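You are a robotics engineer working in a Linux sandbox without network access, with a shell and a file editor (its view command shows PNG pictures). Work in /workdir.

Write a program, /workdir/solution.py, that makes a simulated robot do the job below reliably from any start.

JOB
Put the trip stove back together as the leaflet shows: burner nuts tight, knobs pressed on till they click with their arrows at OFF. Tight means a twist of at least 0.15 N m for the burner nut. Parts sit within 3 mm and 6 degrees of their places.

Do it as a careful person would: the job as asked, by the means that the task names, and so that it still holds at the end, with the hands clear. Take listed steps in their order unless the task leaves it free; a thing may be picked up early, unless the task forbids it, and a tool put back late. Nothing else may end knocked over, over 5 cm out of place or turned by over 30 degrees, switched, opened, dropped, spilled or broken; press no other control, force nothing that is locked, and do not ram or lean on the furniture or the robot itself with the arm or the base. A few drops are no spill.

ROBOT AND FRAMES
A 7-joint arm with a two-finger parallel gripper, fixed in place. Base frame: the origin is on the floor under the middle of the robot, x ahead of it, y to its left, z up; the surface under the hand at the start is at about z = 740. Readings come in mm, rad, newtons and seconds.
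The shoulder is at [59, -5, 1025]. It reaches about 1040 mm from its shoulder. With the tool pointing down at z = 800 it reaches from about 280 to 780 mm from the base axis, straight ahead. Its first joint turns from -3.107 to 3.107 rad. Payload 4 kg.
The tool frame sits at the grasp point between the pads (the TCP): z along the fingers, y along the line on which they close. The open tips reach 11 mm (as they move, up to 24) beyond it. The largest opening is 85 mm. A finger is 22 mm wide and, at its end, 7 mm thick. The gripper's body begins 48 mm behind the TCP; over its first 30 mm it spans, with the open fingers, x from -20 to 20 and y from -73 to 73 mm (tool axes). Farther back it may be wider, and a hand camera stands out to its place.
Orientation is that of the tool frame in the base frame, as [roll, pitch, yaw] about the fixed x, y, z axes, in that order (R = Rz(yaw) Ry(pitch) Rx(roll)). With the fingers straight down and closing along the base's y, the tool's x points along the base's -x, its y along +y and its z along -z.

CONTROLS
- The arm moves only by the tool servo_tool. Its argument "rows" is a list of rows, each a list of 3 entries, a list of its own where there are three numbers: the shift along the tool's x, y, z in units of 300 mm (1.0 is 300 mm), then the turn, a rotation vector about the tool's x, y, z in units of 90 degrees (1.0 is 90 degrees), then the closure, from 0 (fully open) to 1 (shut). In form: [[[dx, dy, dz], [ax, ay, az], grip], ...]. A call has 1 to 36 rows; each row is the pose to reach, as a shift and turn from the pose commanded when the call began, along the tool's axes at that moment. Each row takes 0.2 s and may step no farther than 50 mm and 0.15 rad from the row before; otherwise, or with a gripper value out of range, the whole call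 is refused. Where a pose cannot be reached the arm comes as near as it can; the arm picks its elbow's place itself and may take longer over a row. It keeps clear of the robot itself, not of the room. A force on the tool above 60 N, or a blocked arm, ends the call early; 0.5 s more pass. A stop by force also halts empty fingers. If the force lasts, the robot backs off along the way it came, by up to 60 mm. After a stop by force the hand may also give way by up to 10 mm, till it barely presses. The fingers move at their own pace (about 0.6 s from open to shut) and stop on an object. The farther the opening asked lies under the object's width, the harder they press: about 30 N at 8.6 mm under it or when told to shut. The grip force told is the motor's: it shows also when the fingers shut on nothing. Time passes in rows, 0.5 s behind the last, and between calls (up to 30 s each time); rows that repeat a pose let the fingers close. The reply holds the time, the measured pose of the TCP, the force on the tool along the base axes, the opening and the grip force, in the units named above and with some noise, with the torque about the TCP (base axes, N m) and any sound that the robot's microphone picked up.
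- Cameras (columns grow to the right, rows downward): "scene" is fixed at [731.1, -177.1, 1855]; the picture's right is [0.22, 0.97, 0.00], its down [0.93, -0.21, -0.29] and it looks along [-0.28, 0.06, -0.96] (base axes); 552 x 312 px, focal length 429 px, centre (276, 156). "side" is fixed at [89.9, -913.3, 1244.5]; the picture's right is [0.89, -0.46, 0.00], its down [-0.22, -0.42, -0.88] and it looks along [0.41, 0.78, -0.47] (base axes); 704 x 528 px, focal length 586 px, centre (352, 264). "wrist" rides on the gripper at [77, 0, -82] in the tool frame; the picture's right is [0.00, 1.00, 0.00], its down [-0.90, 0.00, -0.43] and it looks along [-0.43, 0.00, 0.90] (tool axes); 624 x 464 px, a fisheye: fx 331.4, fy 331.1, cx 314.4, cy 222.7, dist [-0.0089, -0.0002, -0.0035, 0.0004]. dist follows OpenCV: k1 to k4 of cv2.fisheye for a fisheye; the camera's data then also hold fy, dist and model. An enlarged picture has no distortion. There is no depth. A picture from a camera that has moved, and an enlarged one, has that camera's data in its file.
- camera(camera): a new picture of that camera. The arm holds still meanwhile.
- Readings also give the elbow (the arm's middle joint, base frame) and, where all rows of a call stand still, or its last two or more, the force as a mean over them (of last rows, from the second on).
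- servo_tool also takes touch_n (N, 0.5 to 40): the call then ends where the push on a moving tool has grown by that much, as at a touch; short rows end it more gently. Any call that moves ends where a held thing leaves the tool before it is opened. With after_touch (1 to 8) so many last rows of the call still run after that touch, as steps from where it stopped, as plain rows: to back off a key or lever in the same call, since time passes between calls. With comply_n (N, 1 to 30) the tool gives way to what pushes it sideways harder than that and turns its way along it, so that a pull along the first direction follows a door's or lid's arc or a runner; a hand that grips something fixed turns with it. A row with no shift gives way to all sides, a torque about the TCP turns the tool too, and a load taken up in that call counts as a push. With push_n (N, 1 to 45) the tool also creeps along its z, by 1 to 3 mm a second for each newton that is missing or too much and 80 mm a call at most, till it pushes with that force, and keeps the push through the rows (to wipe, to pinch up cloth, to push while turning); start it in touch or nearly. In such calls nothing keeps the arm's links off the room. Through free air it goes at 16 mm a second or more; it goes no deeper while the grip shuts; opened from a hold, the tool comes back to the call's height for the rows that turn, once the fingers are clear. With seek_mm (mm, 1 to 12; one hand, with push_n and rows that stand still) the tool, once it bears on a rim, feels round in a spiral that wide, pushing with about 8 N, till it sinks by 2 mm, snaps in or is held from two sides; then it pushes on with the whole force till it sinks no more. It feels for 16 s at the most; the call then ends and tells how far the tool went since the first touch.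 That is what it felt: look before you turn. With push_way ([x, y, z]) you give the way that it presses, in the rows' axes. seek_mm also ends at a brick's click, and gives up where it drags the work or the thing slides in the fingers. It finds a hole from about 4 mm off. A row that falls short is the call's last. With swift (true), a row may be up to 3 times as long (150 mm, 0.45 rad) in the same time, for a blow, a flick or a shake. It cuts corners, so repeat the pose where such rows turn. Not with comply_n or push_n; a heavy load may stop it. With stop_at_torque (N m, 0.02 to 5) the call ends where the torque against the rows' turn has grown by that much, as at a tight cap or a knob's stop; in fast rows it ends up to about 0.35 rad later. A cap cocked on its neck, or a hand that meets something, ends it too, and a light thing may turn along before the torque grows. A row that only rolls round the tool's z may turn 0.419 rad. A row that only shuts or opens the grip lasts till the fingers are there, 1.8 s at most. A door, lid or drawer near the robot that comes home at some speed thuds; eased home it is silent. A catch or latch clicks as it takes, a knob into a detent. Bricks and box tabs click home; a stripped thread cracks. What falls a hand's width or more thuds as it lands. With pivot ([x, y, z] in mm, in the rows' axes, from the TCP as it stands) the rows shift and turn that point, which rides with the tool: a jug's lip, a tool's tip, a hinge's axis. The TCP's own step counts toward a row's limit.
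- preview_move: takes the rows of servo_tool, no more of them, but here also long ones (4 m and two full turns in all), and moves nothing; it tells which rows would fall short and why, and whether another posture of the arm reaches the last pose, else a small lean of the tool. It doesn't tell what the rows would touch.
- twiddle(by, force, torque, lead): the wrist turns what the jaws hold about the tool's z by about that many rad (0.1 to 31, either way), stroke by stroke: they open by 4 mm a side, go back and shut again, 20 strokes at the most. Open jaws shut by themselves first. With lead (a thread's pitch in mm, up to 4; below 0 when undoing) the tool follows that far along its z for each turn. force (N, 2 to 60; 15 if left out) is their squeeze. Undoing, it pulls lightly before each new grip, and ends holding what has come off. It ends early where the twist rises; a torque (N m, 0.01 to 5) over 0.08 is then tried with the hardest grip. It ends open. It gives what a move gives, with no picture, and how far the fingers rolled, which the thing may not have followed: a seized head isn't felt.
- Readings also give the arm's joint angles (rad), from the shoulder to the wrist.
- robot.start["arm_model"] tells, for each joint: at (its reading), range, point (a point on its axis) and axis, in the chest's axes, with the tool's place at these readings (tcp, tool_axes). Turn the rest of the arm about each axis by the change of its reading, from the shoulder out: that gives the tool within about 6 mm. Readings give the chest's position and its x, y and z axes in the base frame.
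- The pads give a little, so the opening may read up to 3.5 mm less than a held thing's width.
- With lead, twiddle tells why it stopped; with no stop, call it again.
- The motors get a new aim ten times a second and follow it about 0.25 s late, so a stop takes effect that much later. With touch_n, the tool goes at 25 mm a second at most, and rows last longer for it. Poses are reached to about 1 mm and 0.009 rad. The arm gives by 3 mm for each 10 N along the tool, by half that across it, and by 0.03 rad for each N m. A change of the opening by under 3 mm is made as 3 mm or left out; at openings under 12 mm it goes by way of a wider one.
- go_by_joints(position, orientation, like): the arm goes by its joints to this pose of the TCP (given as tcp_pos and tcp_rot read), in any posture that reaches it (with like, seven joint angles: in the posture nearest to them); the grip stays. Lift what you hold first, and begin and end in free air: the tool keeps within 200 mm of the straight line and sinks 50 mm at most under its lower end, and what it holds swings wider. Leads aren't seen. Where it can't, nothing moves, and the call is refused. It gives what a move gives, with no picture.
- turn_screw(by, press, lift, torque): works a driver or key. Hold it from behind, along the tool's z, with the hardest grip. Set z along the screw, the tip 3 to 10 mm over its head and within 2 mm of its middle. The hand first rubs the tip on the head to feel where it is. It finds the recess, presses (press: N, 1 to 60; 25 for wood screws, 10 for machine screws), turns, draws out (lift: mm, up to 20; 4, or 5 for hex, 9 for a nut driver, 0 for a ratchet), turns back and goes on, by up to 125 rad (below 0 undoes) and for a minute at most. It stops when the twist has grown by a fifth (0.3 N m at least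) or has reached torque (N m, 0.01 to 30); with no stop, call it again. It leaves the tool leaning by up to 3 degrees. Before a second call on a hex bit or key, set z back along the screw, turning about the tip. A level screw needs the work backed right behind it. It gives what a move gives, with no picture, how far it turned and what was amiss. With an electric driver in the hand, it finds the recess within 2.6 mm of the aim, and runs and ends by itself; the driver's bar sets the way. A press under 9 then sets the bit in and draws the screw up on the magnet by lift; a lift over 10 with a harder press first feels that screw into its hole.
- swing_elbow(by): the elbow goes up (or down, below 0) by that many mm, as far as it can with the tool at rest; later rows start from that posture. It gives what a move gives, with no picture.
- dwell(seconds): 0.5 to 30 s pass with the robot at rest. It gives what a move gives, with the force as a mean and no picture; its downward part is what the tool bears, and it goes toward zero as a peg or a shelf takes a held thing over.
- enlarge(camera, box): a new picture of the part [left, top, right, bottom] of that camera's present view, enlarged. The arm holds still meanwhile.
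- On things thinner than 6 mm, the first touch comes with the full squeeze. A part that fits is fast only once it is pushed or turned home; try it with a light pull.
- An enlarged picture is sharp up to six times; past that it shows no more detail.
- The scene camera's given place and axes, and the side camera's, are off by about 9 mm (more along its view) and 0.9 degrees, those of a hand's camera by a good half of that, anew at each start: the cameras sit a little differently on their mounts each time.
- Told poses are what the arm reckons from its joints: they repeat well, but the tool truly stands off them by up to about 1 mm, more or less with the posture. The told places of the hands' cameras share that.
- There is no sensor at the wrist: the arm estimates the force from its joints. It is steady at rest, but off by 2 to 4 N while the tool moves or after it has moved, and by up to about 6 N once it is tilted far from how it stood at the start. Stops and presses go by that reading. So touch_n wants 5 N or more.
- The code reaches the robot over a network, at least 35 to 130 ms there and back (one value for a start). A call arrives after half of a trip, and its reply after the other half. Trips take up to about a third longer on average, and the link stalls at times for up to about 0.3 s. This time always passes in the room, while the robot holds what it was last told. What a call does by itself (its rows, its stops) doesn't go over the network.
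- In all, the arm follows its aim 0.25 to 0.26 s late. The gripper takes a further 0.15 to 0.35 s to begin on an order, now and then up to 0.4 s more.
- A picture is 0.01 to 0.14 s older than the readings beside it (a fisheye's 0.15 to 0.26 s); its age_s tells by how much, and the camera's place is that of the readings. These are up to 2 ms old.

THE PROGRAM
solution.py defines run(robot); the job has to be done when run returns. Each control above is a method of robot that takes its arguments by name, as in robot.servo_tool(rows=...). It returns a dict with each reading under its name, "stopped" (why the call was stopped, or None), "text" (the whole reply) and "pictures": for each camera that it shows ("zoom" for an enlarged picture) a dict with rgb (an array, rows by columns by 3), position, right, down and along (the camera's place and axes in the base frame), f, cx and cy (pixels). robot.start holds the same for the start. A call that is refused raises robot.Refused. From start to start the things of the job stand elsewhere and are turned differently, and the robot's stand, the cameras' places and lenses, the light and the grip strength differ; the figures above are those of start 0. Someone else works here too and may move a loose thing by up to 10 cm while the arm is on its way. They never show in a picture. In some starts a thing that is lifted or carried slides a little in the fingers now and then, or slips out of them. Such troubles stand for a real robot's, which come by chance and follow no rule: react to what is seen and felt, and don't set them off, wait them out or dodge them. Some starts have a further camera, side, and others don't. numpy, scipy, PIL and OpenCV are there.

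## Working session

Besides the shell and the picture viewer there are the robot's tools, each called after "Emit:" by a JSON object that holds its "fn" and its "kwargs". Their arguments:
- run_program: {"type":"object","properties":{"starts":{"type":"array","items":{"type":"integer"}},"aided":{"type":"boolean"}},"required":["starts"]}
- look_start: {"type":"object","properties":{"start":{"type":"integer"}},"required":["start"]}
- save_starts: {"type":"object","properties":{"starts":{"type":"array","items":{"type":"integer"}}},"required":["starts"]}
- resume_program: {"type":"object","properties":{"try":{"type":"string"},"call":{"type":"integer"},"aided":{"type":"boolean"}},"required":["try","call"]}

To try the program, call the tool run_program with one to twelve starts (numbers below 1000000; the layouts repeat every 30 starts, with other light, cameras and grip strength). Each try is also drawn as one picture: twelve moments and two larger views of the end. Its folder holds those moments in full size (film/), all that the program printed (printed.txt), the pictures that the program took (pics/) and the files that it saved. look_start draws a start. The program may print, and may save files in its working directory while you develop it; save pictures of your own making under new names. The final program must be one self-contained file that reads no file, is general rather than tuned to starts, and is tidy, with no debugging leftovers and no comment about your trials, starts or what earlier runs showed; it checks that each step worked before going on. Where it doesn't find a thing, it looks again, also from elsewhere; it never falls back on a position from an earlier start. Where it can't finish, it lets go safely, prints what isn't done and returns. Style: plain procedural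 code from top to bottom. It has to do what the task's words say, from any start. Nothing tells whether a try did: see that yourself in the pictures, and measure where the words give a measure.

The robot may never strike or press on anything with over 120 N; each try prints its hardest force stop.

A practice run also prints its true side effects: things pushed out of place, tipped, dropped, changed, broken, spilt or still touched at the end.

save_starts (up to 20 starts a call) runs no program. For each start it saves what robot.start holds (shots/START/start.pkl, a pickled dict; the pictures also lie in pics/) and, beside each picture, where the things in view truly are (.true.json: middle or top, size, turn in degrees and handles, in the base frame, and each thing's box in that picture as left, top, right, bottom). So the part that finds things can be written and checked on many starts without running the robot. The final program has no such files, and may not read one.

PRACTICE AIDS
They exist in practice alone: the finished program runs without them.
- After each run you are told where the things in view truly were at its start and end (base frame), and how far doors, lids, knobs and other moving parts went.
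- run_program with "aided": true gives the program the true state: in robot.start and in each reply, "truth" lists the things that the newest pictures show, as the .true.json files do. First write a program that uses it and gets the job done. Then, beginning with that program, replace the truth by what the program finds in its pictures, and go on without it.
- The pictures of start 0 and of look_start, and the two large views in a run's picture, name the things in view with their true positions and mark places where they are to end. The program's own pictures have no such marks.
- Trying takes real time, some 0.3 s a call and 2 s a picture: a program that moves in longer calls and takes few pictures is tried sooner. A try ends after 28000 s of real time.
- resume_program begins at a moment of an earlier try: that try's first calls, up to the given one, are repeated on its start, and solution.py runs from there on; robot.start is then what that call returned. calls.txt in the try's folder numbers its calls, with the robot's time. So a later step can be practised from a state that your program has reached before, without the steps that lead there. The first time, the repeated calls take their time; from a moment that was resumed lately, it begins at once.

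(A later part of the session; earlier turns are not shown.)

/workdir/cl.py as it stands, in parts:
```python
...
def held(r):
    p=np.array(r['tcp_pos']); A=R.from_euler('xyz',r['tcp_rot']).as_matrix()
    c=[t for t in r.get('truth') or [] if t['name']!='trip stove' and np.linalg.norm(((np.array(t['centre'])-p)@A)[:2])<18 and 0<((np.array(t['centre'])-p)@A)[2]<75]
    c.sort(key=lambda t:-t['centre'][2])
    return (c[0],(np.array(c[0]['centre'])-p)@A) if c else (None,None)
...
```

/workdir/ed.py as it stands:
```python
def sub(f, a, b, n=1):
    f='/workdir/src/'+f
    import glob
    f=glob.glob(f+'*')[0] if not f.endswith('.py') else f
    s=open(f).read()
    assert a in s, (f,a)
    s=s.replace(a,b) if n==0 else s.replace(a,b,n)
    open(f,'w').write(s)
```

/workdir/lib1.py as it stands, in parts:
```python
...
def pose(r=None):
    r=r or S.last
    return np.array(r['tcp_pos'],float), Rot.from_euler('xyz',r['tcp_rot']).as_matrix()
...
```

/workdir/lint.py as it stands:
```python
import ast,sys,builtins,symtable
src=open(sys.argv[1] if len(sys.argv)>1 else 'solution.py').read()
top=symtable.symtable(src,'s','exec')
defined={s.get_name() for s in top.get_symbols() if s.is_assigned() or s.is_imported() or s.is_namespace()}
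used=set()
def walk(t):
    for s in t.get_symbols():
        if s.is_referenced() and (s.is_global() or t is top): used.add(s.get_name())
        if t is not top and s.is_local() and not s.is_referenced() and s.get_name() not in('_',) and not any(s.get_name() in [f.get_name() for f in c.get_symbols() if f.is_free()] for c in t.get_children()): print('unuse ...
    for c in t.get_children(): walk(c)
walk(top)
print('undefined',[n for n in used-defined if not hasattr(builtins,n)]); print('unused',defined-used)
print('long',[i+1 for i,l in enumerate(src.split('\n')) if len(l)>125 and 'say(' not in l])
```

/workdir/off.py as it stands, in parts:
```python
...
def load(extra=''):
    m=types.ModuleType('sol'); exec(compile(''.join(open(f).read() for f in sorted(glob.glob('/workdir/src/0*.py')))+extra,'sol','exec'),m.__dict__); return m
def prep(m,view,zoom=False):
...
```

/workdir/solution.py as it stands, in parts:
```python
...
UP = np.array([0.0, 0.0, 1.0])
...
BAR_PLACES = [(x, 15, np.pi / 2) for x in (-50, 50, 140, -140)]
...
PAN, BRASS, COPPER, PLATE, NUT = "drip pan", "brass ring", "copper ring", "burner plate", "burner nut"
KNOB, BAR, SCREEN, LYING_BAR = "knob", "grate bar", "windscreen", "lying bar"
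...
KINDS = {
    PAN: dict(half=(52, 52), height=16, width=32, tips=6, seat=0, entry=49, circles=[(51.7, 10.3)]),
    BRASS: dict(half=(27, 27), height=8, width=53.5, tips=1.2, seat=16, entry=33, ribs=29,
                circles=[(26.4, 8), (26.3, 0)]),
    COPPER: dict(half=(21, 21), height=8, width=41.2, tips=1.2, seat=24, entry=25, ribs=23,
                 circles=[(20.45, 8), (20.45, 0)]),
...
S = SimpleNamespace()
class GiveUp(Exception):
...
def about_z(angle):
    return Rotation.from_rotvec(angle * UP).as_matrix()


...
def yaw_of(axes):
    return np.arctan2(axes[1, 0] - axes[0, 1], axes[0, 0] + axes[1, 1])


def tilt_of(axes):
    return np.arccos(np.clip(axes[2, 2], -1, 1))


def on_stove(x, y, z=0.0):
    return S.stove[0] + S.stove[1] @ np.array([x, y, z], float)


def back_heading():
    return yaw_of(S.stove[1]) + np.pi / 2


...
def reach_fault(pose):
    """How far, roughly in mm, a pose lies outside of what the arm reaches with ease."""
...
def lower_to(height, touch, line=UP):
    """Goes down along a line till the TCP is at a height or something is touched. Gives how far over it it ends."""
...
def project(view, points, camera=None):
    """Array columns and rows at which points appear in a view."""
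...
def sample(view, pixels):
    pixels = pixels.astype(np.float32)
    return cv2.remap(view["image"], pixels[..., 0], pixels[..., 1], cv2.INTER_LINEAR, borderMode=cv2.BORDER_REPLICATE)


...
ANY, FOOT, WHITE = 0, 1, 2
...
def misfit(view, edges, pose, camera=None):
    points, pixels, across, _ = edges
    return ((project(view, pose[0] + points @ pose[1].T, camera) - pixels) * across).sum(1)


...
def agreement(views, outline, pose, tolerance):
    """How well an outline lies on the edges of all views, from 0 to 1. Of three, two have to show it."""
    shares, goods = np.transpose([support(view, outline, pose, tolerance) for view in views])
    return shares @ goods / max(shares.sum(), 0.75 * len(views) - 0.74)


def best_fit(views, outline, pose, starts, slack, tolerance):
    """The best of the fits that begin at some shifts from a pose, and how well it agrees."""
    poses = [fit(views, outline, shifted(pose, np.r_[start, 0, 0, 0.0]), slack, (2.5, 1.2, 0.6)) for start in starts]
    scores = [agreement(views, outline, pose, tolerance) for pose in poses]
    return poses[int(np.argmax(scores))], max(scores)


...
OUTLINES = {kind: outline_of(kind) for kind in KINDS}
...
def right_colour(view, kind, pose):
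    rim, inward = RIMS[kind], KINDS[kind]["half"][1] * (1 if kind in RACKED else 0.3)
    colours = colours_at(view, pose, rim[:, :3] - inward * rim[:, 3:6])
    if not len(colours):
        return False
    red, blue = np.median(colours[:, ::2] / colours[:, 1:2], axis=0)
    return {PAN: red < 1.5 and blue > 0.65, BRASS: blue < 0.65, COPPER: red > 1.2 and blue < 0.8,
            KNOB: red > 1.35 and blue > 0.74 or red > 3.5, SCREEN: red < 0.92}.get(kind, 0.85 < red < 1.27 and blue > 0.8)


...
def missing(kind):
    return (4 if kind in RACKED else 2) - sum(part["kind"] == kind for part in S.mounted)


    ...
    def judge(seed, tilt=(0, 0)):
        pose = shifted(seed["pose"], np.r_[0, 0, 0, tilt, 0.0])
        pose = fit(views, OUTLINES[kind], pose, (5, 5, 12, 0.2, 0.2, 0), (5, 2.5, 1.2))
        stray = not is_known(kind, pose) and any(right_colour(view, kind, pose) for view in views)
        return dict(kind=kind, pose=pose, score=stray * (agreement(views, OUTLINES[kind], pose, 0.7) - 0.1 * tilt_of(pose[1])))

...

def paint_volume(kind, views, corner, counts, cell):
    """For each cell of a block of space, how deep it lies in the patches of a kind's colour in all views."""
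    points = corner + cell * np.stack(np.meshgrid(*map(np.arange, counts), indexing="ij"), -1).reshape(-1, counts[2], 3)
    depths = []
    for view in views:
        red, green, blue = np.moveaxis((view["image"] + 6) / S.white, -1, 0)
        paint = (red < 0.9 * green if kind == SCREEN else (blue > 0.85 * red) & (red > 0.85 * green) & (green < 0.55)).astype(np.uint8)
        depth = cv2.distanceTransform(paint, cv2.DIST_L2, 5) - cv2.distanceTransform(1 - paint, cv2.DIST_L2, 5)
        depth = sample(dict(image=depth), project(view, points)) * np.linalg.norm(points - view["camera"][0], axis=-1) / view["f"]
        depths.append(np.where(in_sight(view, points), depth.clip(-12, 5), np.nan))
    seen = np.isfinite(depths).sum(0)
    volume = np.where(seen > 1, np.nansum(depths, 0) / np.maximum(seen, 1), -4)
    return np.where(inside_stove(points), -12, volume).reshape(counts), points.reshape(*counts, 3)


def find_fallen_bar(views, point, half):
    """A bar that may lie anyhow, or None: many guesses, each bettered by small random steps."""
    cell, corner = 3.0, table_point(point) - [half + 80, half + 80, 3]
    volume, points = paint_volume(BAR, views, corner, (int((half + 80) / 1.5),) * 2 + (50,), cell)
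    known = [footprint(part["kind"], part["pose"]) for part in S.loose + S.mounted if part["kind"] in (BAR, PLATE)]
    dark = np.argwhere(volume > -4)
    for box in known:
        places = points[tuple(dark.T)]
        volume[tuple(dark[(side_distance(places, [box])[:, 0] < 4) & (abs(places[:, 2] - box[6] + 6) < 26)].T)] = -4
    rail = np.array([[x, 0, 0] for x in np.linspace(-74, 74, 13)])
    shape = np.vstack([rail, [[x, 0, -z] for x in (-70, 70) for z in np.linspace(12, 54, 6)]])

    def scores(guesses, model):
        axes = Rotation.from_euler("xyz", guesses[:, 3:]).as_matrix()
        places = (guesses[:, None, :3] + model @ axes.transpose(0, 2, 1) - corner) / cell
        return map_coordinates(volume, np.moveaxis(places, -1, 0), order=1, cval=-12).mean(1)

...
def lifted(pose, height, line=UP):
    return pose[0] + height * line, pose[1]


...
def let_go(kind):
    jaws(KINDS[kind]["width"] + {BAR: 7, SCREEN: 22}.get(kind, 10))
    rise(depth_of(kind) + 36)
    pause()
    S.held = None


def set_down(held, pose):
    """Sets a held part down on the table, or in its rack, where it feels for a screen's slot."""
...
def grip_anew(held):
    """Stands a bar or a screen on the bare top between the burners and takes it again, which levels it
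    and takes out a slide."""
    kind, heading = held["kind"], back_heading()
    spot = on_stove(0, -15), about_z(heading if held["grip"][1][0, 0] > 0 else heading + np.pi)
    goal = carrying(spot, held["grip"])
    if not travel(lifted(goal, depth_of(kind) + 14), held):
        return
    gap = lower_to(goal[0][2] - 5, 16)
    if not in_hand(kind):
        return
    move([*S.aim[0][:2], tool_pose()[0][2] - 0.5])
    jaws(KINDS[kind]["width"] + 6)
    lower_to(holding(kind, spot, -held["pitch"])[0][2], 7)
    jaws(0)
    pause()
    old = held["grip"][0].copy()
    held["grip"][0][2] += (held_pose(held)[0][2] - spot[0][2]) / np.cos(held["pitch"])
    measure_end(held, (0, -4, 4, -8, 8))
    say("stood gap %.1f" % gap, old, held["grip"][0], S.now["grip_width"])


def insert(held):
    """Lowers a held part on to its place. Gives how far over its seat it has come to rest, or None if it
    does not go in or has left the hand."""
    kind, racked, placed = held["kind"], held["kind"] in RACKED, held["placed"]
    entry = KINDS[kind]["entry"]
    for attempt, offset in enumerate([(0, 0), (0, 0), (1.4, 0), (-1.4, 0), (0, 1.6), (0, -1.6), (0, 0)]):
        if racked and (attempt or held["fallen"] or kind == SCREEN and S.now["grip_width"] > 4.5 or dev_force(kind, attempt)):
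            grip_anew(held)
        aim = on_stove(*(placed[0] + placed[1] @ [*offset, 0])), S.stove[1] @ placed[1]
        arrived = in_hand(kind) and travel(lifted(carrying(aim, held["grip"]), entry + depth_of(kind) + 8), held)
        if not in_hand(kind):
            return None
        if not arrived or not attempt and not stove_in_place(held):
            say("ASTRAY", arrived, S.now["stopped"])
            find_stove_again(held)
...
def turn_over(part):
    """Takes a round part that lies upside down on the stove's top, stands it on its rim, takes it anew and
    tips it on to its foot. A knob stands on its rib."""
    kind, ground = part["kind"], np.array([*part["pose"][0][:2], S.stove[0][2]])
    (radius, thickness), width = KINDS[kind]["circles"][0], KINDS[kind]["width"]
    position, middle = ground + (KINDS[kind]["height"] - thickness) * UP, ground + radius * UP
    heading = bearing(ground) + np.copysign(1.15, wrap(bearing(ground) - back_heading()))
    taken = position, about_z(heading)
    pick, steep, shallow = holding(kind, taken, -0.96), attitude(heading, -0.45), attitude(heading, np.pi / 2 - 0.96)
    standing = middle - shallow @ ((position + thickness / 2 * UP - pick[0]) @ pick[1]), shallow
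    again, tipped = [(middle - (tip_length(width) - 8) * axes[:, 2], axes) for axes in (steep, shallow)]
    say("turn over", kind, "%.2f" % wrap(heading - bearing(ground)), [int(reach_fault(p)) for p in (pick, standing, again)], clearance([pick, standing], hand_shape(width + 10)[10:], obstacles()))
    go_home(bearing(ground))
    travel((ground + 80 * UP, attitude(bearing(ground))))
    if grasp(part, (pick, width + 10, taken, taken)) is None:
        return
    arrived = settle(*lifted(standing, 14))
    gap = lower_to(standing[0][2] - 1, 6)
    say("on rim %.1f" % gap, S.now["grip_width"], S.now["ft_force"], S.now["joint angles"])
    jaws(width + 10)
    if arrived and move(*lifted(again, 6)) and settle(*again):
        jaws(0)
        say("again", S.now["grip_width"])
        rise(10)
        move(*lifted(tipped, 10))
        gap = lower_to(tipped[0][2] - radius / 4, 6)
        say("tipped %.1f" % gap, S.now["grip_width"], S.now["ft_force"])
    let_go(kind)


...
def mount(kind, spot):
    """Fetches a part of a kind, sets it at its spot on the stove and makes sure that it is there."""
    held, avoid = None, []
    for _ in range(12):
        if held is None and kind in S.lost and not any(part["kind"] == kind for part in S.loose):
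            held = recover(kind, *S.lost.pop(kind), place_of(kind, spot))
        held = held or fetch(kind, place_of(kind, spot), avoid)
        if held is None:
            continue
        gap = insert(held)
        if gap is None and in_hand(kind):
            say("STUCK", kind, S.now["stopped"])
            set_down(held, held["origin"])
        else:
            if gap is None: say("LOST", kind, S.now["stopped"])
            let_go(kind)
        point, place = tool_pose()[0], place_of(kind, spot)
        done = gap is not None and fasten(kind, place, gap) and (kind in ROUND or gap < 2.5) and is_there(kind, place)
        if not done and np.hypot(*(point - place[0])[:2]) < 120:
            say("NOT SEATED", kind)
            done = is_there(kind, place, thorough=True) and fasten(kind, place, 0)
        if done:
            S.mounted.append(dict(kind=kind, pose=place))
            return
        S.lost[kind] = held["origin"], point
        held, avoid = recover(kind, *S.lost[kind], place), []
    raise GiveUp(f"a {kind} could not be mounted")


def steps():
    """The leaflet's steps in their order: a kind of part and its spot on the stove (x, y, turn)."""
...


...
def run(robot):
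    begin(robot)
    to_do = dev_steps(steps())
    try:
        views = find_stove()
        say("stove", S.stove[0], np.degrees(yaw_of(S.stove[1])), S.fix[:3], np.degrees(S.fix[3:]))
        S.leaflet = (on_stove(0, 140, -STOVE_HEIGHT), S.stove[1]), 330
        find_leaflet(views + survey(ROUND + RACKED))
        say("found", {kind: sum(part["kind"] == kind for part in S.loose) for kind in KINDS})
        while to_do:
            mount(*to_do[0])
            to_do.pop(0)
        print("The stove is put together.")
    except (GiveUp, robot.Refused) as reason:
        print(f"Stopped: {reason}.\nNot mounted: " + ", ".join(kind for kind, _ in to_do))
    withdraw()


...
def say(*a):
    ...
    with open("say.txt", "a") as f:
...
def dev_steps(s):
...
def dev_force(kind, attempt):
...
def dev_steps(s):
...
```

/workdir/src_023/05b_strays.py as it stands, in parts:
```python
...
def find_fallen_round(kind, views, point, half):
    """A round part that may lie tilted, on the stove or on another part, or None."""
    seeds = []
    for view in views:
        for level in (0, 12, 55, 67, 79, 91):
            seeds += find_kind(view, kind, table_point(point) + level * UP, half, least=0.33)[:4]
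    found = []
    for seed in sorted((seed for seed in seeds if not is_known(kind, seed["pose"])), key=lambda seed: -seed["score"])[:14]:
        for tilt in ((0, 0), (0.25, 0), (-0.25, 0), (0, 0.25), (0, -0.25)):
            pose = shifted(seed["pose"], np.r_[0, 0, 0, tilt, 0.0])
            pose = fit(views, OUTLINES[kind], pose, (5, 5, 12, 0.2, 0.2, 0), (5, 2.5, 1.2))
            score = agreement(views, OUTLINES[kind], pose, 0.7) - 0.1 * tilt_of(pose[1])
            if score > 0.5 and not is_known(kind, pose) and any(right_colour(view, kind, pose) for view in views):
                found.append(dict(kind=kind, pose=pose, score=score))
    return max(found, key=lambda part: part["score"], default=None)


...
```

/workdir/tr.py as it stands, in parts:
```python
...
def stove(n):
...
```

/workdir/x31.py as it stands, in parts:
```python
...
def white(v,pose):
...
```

```bash
cd /workdir && cp -r src src_026 && cat > final.py <<'EOF'
import glob,re
text=''.join(open(f).read() for f in sorted(glob.glob('/workdir/src/0*.py')))
lines=[l for l in text.split('\n') if not re.match(r'\s*(if gap is None: )?say\(',l)]
text='\n'.join(lines).replace('dev_steps(steps())','steps()').replace(' or dev_force(kind, attempt)','')
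for a,b in [('    gap = lower_to(standing[0][2] - 1, 6)','    lower_to(standing[0][2] - 1, 6)'),
            ('        gap = lower_to(tipped[0][2] - radius / 4, 6)','        lower_to(tipped[0][2] - radius / 4, 6)'),
            ('    gap = lower_to(goal[0][2] - 5, 16)','    lower_to(goal[0][2] - 5, 16)'),
            ('    old = held["grip"][0].copy()\n','')]:
    assert a in text,a
    text=text.replace(a,b)
assert 'say(' not in text and 'dev_' not in text
open('/workdir/solution.py','w').write(text)
EOF
python3 final.py && python3 lint.py && awk 'length>120{print FILENAME": "FNR": "$0}' solution.py | cut -c1-200; wc solution.py
```

```text
unused local follow origin
unused local follow axes
unused local genexpr .0
unused local genexpr .0
unused local genexpr .0
unused local fit outline
unused local errors moved
unused local genexpr .0
unused local agreement outline
unused local agreement pose
unused local agreement tolerance
unused local best_fit views
unused local best_fit outline
unused local best_fit pose
unused local best_fit slack
unused local best_fit tolerance
unused local errors fix
unused local errors stove
unused local outline_of width
unused local outline_of z
unused local genexpr .0
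unused local find_kind field
unused local genexpr .0
unused local genexpr .0
unused local genexpr .0
unused local genexpr .0
unused local forget part
unused local genexpr .0
unused local genexpr .0
unused local genexpr .0
unused local genexpr .0
unused local genexpr .0
unused local obstacles but
unused local ball_places shape
unused local travel x
unused local travel z
unused local travel axes
unused local travel margin
unused local genexpr .0
unused local genexpr .0
unused local genexpr .0
unused local look_about distance
unused local look_about slants
unused local genexpr .0
unused local genexpr .0
unused local genexpr .0
unused local genexpr .0
undefined []
unused {'run', 'outline_of'}
long [59, 421, 762, 792, 794, 825, 996, 1031, 1047, 1118, 1436]
solution.py: 58:     PLATE: dict(half=(29, 29), height=8, width=57.4, tips=1.2, seat=32, entry=17, circles=[(28.6, 8), (28.3, 0), (4.9, 8)]),
solution.py: 59:     NUT: dict(half=(12, 12), height=10.5, width=23.5, tips=1.5, seat=40, entry=9, circles=[(11.5, 10.5), (11.2, 1.5), (3.4, 10.5)]),
solution.py: 136:     tilts = [Rotation.from_matrix(about_z(-h) @ pose[1] @ FLIP).as_rotvec() for h, pose in ((first, start), (last, end))]
solution.py: 362:     np.add.at(kernel, (rows, columns), ((outline[:, 3] + 1j * outline[:, 4]) * np.exp(1j * yaw)) ** power / len(outline))
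solution.py: 421:         return np.concatenate([misfit(*case, moved, camera) for *case, camera in zip(views, found, cameras)] + [0.3 * values])
solution.py: 427:         amounts = least_squares(errors, amounts, args=(found,), loss="cauchy", f_scale=max(0.2, reach / 3), max_nfev=20).x
solution.py: 460:     whiteness = cv2.blur(colours[..., 2] / (colours[..., 0] + 10) * seen, (40, 40)) / (cv2.blur(seen * 1.0, (40, 40)) + 1e-3)
solution.py: 503:         amounts = least_squares(errors, amounts, args=(found,), loss="soft_l1" if reach > 2 else "cauchy", f_scale=0.4).x
solution.py: 589:         legs = [[x + 3.5 * side, -y, 5, side, 0, 0, ANY] for x in (-70, 70) for side in (-1, 1) for y in range(12, 52, 2)]
solution.py: 621:             KNOB: red > 1.35 and blue > 0.74 or red > 3.5, SCREEN: red < 0.92}.get(kind, 0.85 < red < 1.27 and blue > 0.8)
solution.py: 648:         part = dict(kind=kind, pose=pose, score=score[row, column], distance=np.linalg.norm(pose[0] - view["camera"][0]))
solution.py: 713:         ratio = np.where(seen, np.minimum((colours[..., 2] + 2) / (colours[..., 0] + 2) * S.white[0] / S.white[2], 0.9), 9)
solution.py: 762:         return dict(kind=kind, pose=pose, score=stray * (agreement(views, OUTLINES[kind], pose, 0.7) - 0.1 * tilt_of(pose[1])))
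solution.py: 769:     found = [judge(seed, tilt) for seed in seeds[:10] for tilt in ((0, 0), (0.25, 0), (-0.25, 0), (0, 0.25), (0, -0.25))]
solution.py: 792:         paint = (red < 0.9 * green if kind == SCREEN else (blue > 0.85 * red) & (red > 0.85 * green) & (green < 0.55)).astype(np.uint8)
solution.py: 794:         depth = sample(dict(image=depth), project(view, points)) * np.linalg.norm(points - view["camera"][0], axis=-1) / view["f"]
solution.py: 825:         tries = guesses + size * random.normal(size=guesses.shape) * (random.random(guesses.shape) < 0.4) * [1, 1, 1, 0.04, 0.015, 0.015]
solution.py: 827:         guesses = np.where((new > old)[:, None], tries, guesses)[np.argsort(-np.maximum(old, new))[:int(len(old) * 0.98)]]
solution.py: 875:         balls += [(*point, 2) for point in held["grip"][0] + (np.vstack([rim, -rim, rim / 2]) + 2 * UP) @ held["grip"][1].T]
solution.py: 995:             cost += 4 * abs(wrap(final - back_heading())) + 20 * sum(abs(wrap(yaw + turn - other)) < 0.5 for other in avoid)
solution.py: 996:             cost += 150 * abs(pick[1][2, 1]) + 10 * sum(reach_fault(pose) for pose in (pick, lifted(pick, lift), put, lifted(put, 70)))
solution.py: 1031:         return abs(S.now["grip_width"] - KINDS[kind]["width"]) < 3.5 and S.now["grip_width"] > 1.5 and S.now["grip_force"] > 8
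solution.py: 1047:             return min(known[:missing(kind)], key=lambda part: np.linalg.norm(part["pose"][0] - S.shoulder) - 60 * part["score"])
solution.py: 1118:     gaps = [(other["pose"][0] - part["pose"][0]) @ across for other in S.loose if other["kind"] == SCREEN and other is not part]
solution.py: 1213:     level, level_score = best_fit([view], outline, expected, [(0, 0, 0), (-3, 0, 0), (3, 0, 0)], (3, 1, 0, 0, 0, 0), 0.3)
solution.py: 1214:     slid, slid_score = best_fit([view], outline, level, [(0, 0, 0), (-2, 0, -3), (-4, 0, -6)], (4, 1, 4, 0, 0.08, 0), 0.3)
solution.py: 1402:     standing = on_stove(*BAR_PLACES[-1][:2], 57) + 5 * S.stove[1][:, 0], S.stove[1] @ [[0, 0, -1], [1, 0, 0], [0, -1, 0]]
solution.py: 1436:     S.loose.append(dict(kind=kind, pose=(np.array([*seen[0][:2], pose[0][2]]), about_z(yaw_of(seen[1]))), score=9, distance=0))
 1552  9917 73475 solution.py
```

```bash
cd /workdir && cat > e41.py <<'EOF'
from ed import sub
def wrap(f, a, b): sub(f, a, b)
sub('01_','entry=17, circles=[(28.6, 8)','entry=17,\n                circles=[(28.6, 8)')
sub('01_','entry=9, circles=[(11.5','entry=9,\n              circles=[(11.5')
sub('02_','.as_rotvec() for h, pose in ((first, start)','.as_rotvec()\n             for h, pose in ((first, start)')
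sub('03_','''    np.add.at(kernel, (rows, columns), ((outline[:, 3] + 1j * outline[:, 4]) * np.exp(1j * yaw)) ** power / len(outline))
''','''    normals = (outline[:, 3] + 1j * outline[:, 4]) * np.exp(1j * yaw)
    np.add.at(kernel, (rows, columns), normals ** power / len(outline))
''')
sub('03_','''        return np.concatenate([misfit(*case, moved, camera) for *case, camera in zip(views, found, cameras)] + [0.3 * values])
''','''        misfits = [misfit(view, edges, moved, camera) for view, edges, camera in zip(views, found, cameras)]
        return np.concatenate(misfits + [0.3 * values])
''')
sub('03_','loss="cauchy", f_scale=max(0.2, reach / 3), max_nfev=20).x','loss="cauchy", f_scale=max(0.2, reach / 3),\n                                max_nfev=20).x')
sub('04_','''    whiteness = cv2.blur(colours[..., 2] / (colours[..., 0] + 10) * seen, (40, 40)) / (cv2.blur(seen * 1.0, (40, 40)) + 1e-3)
''','''    whiteness = colours[..., 2] / (colours[..., 0] + 10) * seen
    whiteness = cv2.blur(whiteness, (40, 40)) / (cv2.blur(seen * 1.0, (40, 40)) + 1e-3)
''')
sub('04_','''        amounts = least_squares(errors, amounts, args=(found,), loss="soft_l1" if reach > 2 else "cauchy", f_scale=0.4).x
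''','''        loss = "soft_l1" if reach > 2 else "cauchy"
        amounts = least_squares(errors, amounts, args=(found,), loss=loss, f_scale=0.4).x
''')
sub('05_','side, 0, 0, ANY] for x in (-70, 70) for side in (-1, 1) for y in range','side, 0, 0, ANY]\n                for x in (-70, 70) for side in (-1, 1) for y in range')
sub('05_','''    return {PAN: red < 1.5 and blue > 0.65, BRASS: blue < 0.65, COPPER: red > 1.2 and blue < 0.8,
            KNOB: red > 1.35 and blue > 0.74 or red > 3.5, SCREEN: red < 0.92}.get(kind, 0.85 < red < 1.27 and blue > 0.8)
''','''    grey = 0.85 < red < 1.27 and blue > 0.8
    return {PAN: red < 1.5 and blue > 0.65, BRASS: blue < 0.65, COPPER: red > 1.2 and blue < 0.8,
            KNOB: red > 1.35 and blue > 0.74 or red > 3.5, SCREEN: red < 0.92}.get(kind, grey)
''')
sub('05_','score=score[row, column], distance=','score=score[row, column],\n                    distance=')
sub('05_','''        ratio = np.where(seen, np.minimum((colours[..., 2] + 2) / (colours[..., 0] + 2) * S.white[0] / S.white[2], 0.9), 9)
''','''        ratio = (colours[..., 2] + 2) / (colours[..., 0] + 2) * S.white[0] / S.white[2]
        ratio = np.where(seen, np.minimum(ratio, 0.9), 9)
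''')
sub('05b','''        return dict(kind=kind, pose=pose, score=stray * (agreement(views, OUTLINES[kind], pose, 0.7) - 0.1 * tilt_of(pose[1])))
''','''        score = agreement(views, OUTLINES[kind], pose, 0.7) - 0.1 * tilt_of(pose[1])
        return dict(kind=kind, pose=pose, score=stray * score)
''')
sub('05b','''    found = [judge(seed, tilt) for seed in seeds[:10] for tilt in ((0, 0), (0.25, 0), (-0.25, 0), (0, 0.25), (0, -0.25))]
''','''    tilts = (0, 0), (0.25, 0), (-0.25, 0), (0, 0.25), (0, -0.25)
    found = [judge(seed, tilt) for seed in seeds[:10] for tilt in tilts]
''')
sub('05b','''def paint_volume(kind, views, corner, counts, cell):
    """For each cell of a block of space, how deep it lies in the patches of a kind's colour in all views."""''',
'''def iron_volume(views, corner, counts, cell):
    """For each cell of a block of space, how deep it lies in the dark grey patches of all views."""''')
sub('05b','''        paint = (red < 0.9 * green if kind == SCREEN else (blue > 0.85 * red) & (red > 0.85 * green) & (green < 0.55)).astype(np.uint8)
        depth = cv2.distanceTransform(paint, cv2.DIST_L2, 5) - cv2.distanceTransform(1 - paint, cv2.DIST_L2, 5)
        depth = sample(dict(image=depth), project(view, points)) * np.linalg.norm(points - view["camera"][0], axis=-1) / view["f"]
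''','''        iron = ((blue > 0.85 * red) & (red > 0.85 * green) & (green < 0.55)).astype(np.uint8)
        depth = cv2.distanceTransform(iron, cv2.DIST_L2, 5) - cv2.distanceTransform(1 - iron, cv2.DIST_L2, 5)
        scale = np.linalg.norm(points - view["camera"][0], axis=-1) / view["f"]
        depth = sample(dict(image=depth), project(view, points)) * scale
''')
sub('05b','paint_volume(BAR, views,','iron_volume(views,')
sub('05b','''        tries = guesses + size * random.normal(size=guesses.shape) * (random.random(guesses.shape) < 0.4) * [1, 1, 1, 0.04, 0.015, 0.015]
        old, new = scores(guesses, shape), scores(tries, shape)
        guesses = np.where((new > old)[:, None], tries, guesses)[np.argsort(-np.maximum(old, new))[:int(len(old) * 0.98)]]
''','''        noise = random.normal(size=guesses.shape) * (random.random(guesses.shape) < 0.4)
        others = guesses + size * noise * [1, 1, 1, 0.04, 0.015, 0.015]
        old, new = scores(guesses, shape), scores(others, shape)
        kept = np.argsort(-np.maximum(old, new))[:int(len(old) * 0.98)]
        guesses = np.where((new > old)[:, None], others, guesses)[kept]
''')
sub('06_','''        balls += [(*point, 2) for point in held["grip"][0] + (np.vstack([rim, -rim, rim / 2]) + 2 * UP) @ held["grip"][1].T]
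''','''        foot = np.vstack([rim, -rim, rim / 2]) + 2 * UP
        balls += [(*point, 2) for point in held["grip"][0] + foot @ held["grip"][1].T]
''')
sub('06_','''            cost += 4 * abs(wrap(final - back_heading())) + 20 * sum(abs(wrap(yaw + turn - other)) < 0.5 for other in avoid)
            cost += 150 * abs(pick[1][2, 1]) + 10 * sum(reach_fault(pose) for pose in (pick, lifted(pick, lift), put, lifted(put, 70)))
''','''            cost += 4 * abs(wrap(final - back_heading())) + 150 * abs(pick[1][2, 1])
            cost += 20 * sum(abs(wrap(yaw + turn - other)) < 0.5 for other in avoid)
            cost += 10 * sum(reach_fault(pose) for pose in (pick, lifted(pick, lift), put, lifted(put, 70)))
''')
sub('07_','''        return abs(S.now["grip_width"] - KINDS[kind]["width"]) < 3.5 and S.now["grip_width"] > 1.5 and S.now["grip_force"] > 8
''','''        width = S.now["grip_width"]
        return abs(width - KINDS[kind]["width"]) < 3.5 and width > 1.5 and S.now["grip_force"] > 8
''')
sub('07_','return min(known[:missing(kind)], key=','return min(known[:missing(kind)],\n                       key=')
sub('07_','@ across for other in S.loose if other["kind"] == SCREEN','@ across\n            for other in S.loose if other["kind"] == SCREEN')
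sub('08_','''    level, level_score = best_fit([view], outline, expected, [(0, 0, 0), (-3, 0, 0), (3, 0, 0)], (3, 1, 0, 0, 0, 0), 0.3)
    slid, slid_score = best_fit([view], outline, level, [(0, 0, 0), (-2, 0, -3), (-4, 0, -6)], (4, 1, 4, 0, 0.08, 0), 0.3)
''','''    aside, down = [(0, 0, 0), (-3, 0, 0), (3, 0, 0)], [(0, 0, 0), (-2, 0, -3), (-4, 0, -6)]
    level, level_score = best_fit([view], outline, expected, aside, (3, 1, 0, 0, 0, 0), 0.3)
    slid, slid_score = best_fit([view], outline, level, down, (4, 1, 4, 0, 0.08, 0), 0.3)
''')
sub('09_','''    standing = on_stove(*BAR_PLACES[-1][:2], 57) + 5 * S.stove[1][:, 0], S.stove[1] @ [[0, 0, -1], [1, 0, 0], [0, -1, 0]]
''','''    standing = (on_stove(*BAR_PLACES[-1][:2], 57) + 5 * S.stove[1][:, 0],
                S.stove[1] @ [[0, 0, -1], [1, 0, 0], [0, -1, 0]])
''')
sub('09_','''    S.loose.append(dict(kind=kind, pose=(np.array([*seen[0][:2], pose[0][2]]), about_z(yaw_of(seen[1]))), score=9, distance=0))
''','''    upright = np.array([*seen[0][:2], pose[0][2]]), about_z(yaw_of(seen[1]))
    S.loose.append(dict(kind=kind, pose=upright, score=9, distance=0))
''')
# status lines
sub('09_','''            say("STUCK", kind, S.now["stopped"])
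            set_down(held, held["origin"])
        else:
            if gap is None: say("LOST", kind, S.now["stopped"])
            let_go(kind)
''','''            say("STUCK", kind, S.now["stopped"])
            print(f"A {kind} does not go in and is put back.")
            set_down(held, held["origin"])
        else:
            if gap is None:
                say("LOST", kind, S.now["stopped"])
                print(f"A {kind} has left the hand.")
            let_go(kind)
''')
EOF
python3 e41.py && python3 final.py && python3 lint.py | tail -3 && awk 'length>120{print FILENAME": "FNR": "$0}' solution.py | cut -c1-200; grep -n -i -E "trial|\btry [0-9]|start [0-9]|run [0-9]|debug|truth|pickle|open\(" solution.py; sed -n '/^def grasp/,/^def let_go/p;/^def recover/,$p' solution.py
```

```text
undefined []
unused {'outline_of', 'run'}
long []
def grasp(part, plan):
    """Takes a part and draws it out of its rack. Gives what is held, or None."""
    kind, fallen = part["kind"], "fallen" in part
    pick, opening, taken, placed = plan
    line = taken[1][:, 2]
    above = lifted(pick, depth_of(kind) + 8, line)
    if fallen:
        shape, boxes = hand_shape(opening), obstacles(part)
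        if clearance([pick], shape, boxes) < -4:
            return None
        above = max((lifted(above, more, line) for more in (0, 20, 40, 60)),
                    key=lambda pose: min(12, clearance([pose, lifted(pose, 22, line)], shape, boxes)))
    S.closure = 1 - opening / FULL_OPENING
    near = np.linalg.norm(above[1] - S.aim[1]) < 0.3 and np.hypot(*(above[0] - S.aim[0])[:2]) < 8
    arrived = (near or travel(lifted(above, 22, line))) and settle(*above)
    if not arrived or kind in ROUND and not fallen and not is_there(kind, taken):
        rise(40)
        return None
    if kind == SCREEN and not fallen:
        make_room(part, opening)
    short = lower_to(pick[0][2], 7, line)
    if short < (16 if kind == SCREEN else 3 + 2 * fallen):
        if S.now["stopped"]:
            rise(1.2)
        jaws(0)
    if not in_hand(kind):
        jaws(opening)
        move(*lifted(above, 22, line))
        return None
    grip = grip_of(tool_pose(), taken)[0] * [1, 0, 1], grip_of(pick, taken)[1]
    forget(part)
    if kind not in ROUND or fallen:
        rise(28, step=10)
    S.held = dict(kind=kind, grip=grip, pitch=np.arcsin(pick[1][:, 0] @ line), fallen=fallen,
                  origin=part.get("origin", taken), placed=grip_of(S.stove, placed))
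    return S.held


def let_go(kind):
def recover(kind, origin, point, place):
    """Searches for a part that has gone astray near a point and sets it where it can be taken as before.
    A bar or a screen that stood askew is kept in the hand and given back."""
    avoid = []
    bench = on_stove(0, -85), S.stove[1] @ about_z(np.pi / 2)
    lay_by = on_stove(-330, -20, -STOVE_HEIGHT), S.stove[1] @ about_z(-np.pi / 2)
    if kind in RACKED and np.hypot(*(point - origin[0])[:2]) < 170 and stands_again(kind, origin):
        return None
    for _ in range(0 if kind == SCREEN else 9):
        part = len(avoid) < 3 and find_fallen(kind, [point, (point + origin[0]) / 2, origin[0], on_stove(0, 0)])
        if not part:
            return None
        position, axes = part["pose"]
        flat = position[2] < table_point(position)[2] + 3 and tilt_of(axes) < 0.35
        if flat:
            part["pose"] = table_point(position), about_z(yaw_of(axes))
        elif part["kind"] == LYING_BAR:
            part["pose"] = unrolled(part["pose"])
        if flat and kind in ROUND and not part["upturned"]:
            note(dict(part, distance=200))
            return None
        part.update(fallen=True, origin=origin)
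        if part["upturned"] and np.hypot(*(position - bench[0])[:2]) < 12 and tilt_of(axes) < 0.35:
            turn_over(part)
            point = bench[0]
            continue
        offset, turn = grip_of(lay_by, part["pose"])
        if flat and kind == BAR and np.linalg.norm(offset) < 70 and abs(yaw_of(turn)) < 0.7:
            stood = stand_up(part)
            point = tool_pose()[0]
            if stood and stands_again(BAR, place_of(BAR, BAR_PLACES[-1])):
                return None
            continue
        goal = bench if part["upturned"] else origin if kind in ROUND else place if part["kind"] in RACKED else lay_by
        plan = plan_grasp(part, goal, avoid)
        held = grasp(part, plan)
        if held is None:
            avoid.append(yaw_of(plan[2][1]))
            point = position
        elif part["kind"] in RACKED:
            return held
        else:
            set_down(held, plan[3])
            point = tool_pose()[0]
    return None


# ---------------------------------------------------------------- the job

def place_of(kind, spot):
    return on_stove(*spot[:2], KINDS[kind]["seat"]), S.stove[1] @ about_z(spot[2])


def fasten(kind, place, gap):
    """Tightens a nut or presses a knob on; the other parts just sit. gap: how far over its seat the part is."""
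    return tighten(place, gap) if kind == NUT else press_knob(place) if kind == KNOB else True


def mount(kind, spot):
    """Fetches a part of a kind, sets it at its spot on the stove and makes sure that it is there."""
    held, avoid = None, []
    for _ in range(12):
        if held is None and kind in S.lost and not any(part["kind"] == kind for part in S.loose):
            held = recover(kind, *S.lost.pop(kind), place_of(kind, spot))
        held = held or fetch(kind, place_of(kind, spot), avoid)
        if held is None:
            continue
        gap = insert(held)
        if gap is None and in_hand(kind):
            print(f"A {kind} does not go in and is put back.")
            set_down(held, held["origin"])
        else:
            if gap is None:
                print(f"A {kind} has left the hand.")
            let_go(kind)
        point, place = tool_pose()[0], place_of(kind, spot)
        done = gap is not None and fasten(kind, place, gap) and (kind in ROUND or gap < 2.5) and is_there(kind, place)
        if not done and np.hypot(*(point - place[0])[:2]) < 120:
            done = is_there(kind, place, thorough=True) and fasten(kind, place, 0)
        if done:
            S.mounted.append(dict(kind=kind, pose=place))
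            return
        S.lost[kind] = held["origin"], point
        held, avoid = recover(kind, *S.lost[kind], place), []
    raise GiveUp(f"a {kind} could not be mounted")


def steps():
    """The leaflet's steps in their order: a kind of part and its spot on the stove (x, y, turn)."""
    burners = [(kind, (x, y, np.pi / 2)) for kind in (PAN, BRASS, COPPER, PLATE, NUT) for x, y in POSTS[::-1]]
    return (burners + [(KNOB, (x, y, np.pi / 2)) for x, y in STEMS[::-1]]
            + [(BAR, spot) for spot in BAR_PLACES] + [(SCREEN, spot) for spot in SCREEN_PLACES])


def withdraw():
    """Puts down what is still held and takes the hand clear."""
    if S.held is not None and in_hand(S.held["kind"]):
        set_down(S.held, S.held["origin"])
    rise(max(0.0, TABLE_Z + 260 - S.aim[0][2]))
    jaws(FULL_OPENING)


def run(robot):
    begin(robot)
    to_do = steps()
    try:
        views = find_stove()
        S.leaflet = (on_stove(0, 140, -STOVE_HEIGHT), S.stove[1]), 330
        find_leaflet(views + survey(ROUND + RACKED))
        while to_do:
            mount(*to_do[0])
            to_do.pop(0)
        print("The stove is put together.")
    except (GiveUp, robot.Refused) as reason:
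        print(f"Stopped: {reason}.\nNot mounted: " + ", ".join(kind for kind, _ in to_do))
    withdraw()
```

```bash
cd /workdir && cp solution.py sol_027.py && cp -r src src_027 && python3 -c "import ast;ast.parse(open('solution.py').read())"
```

```text
(no output)
```

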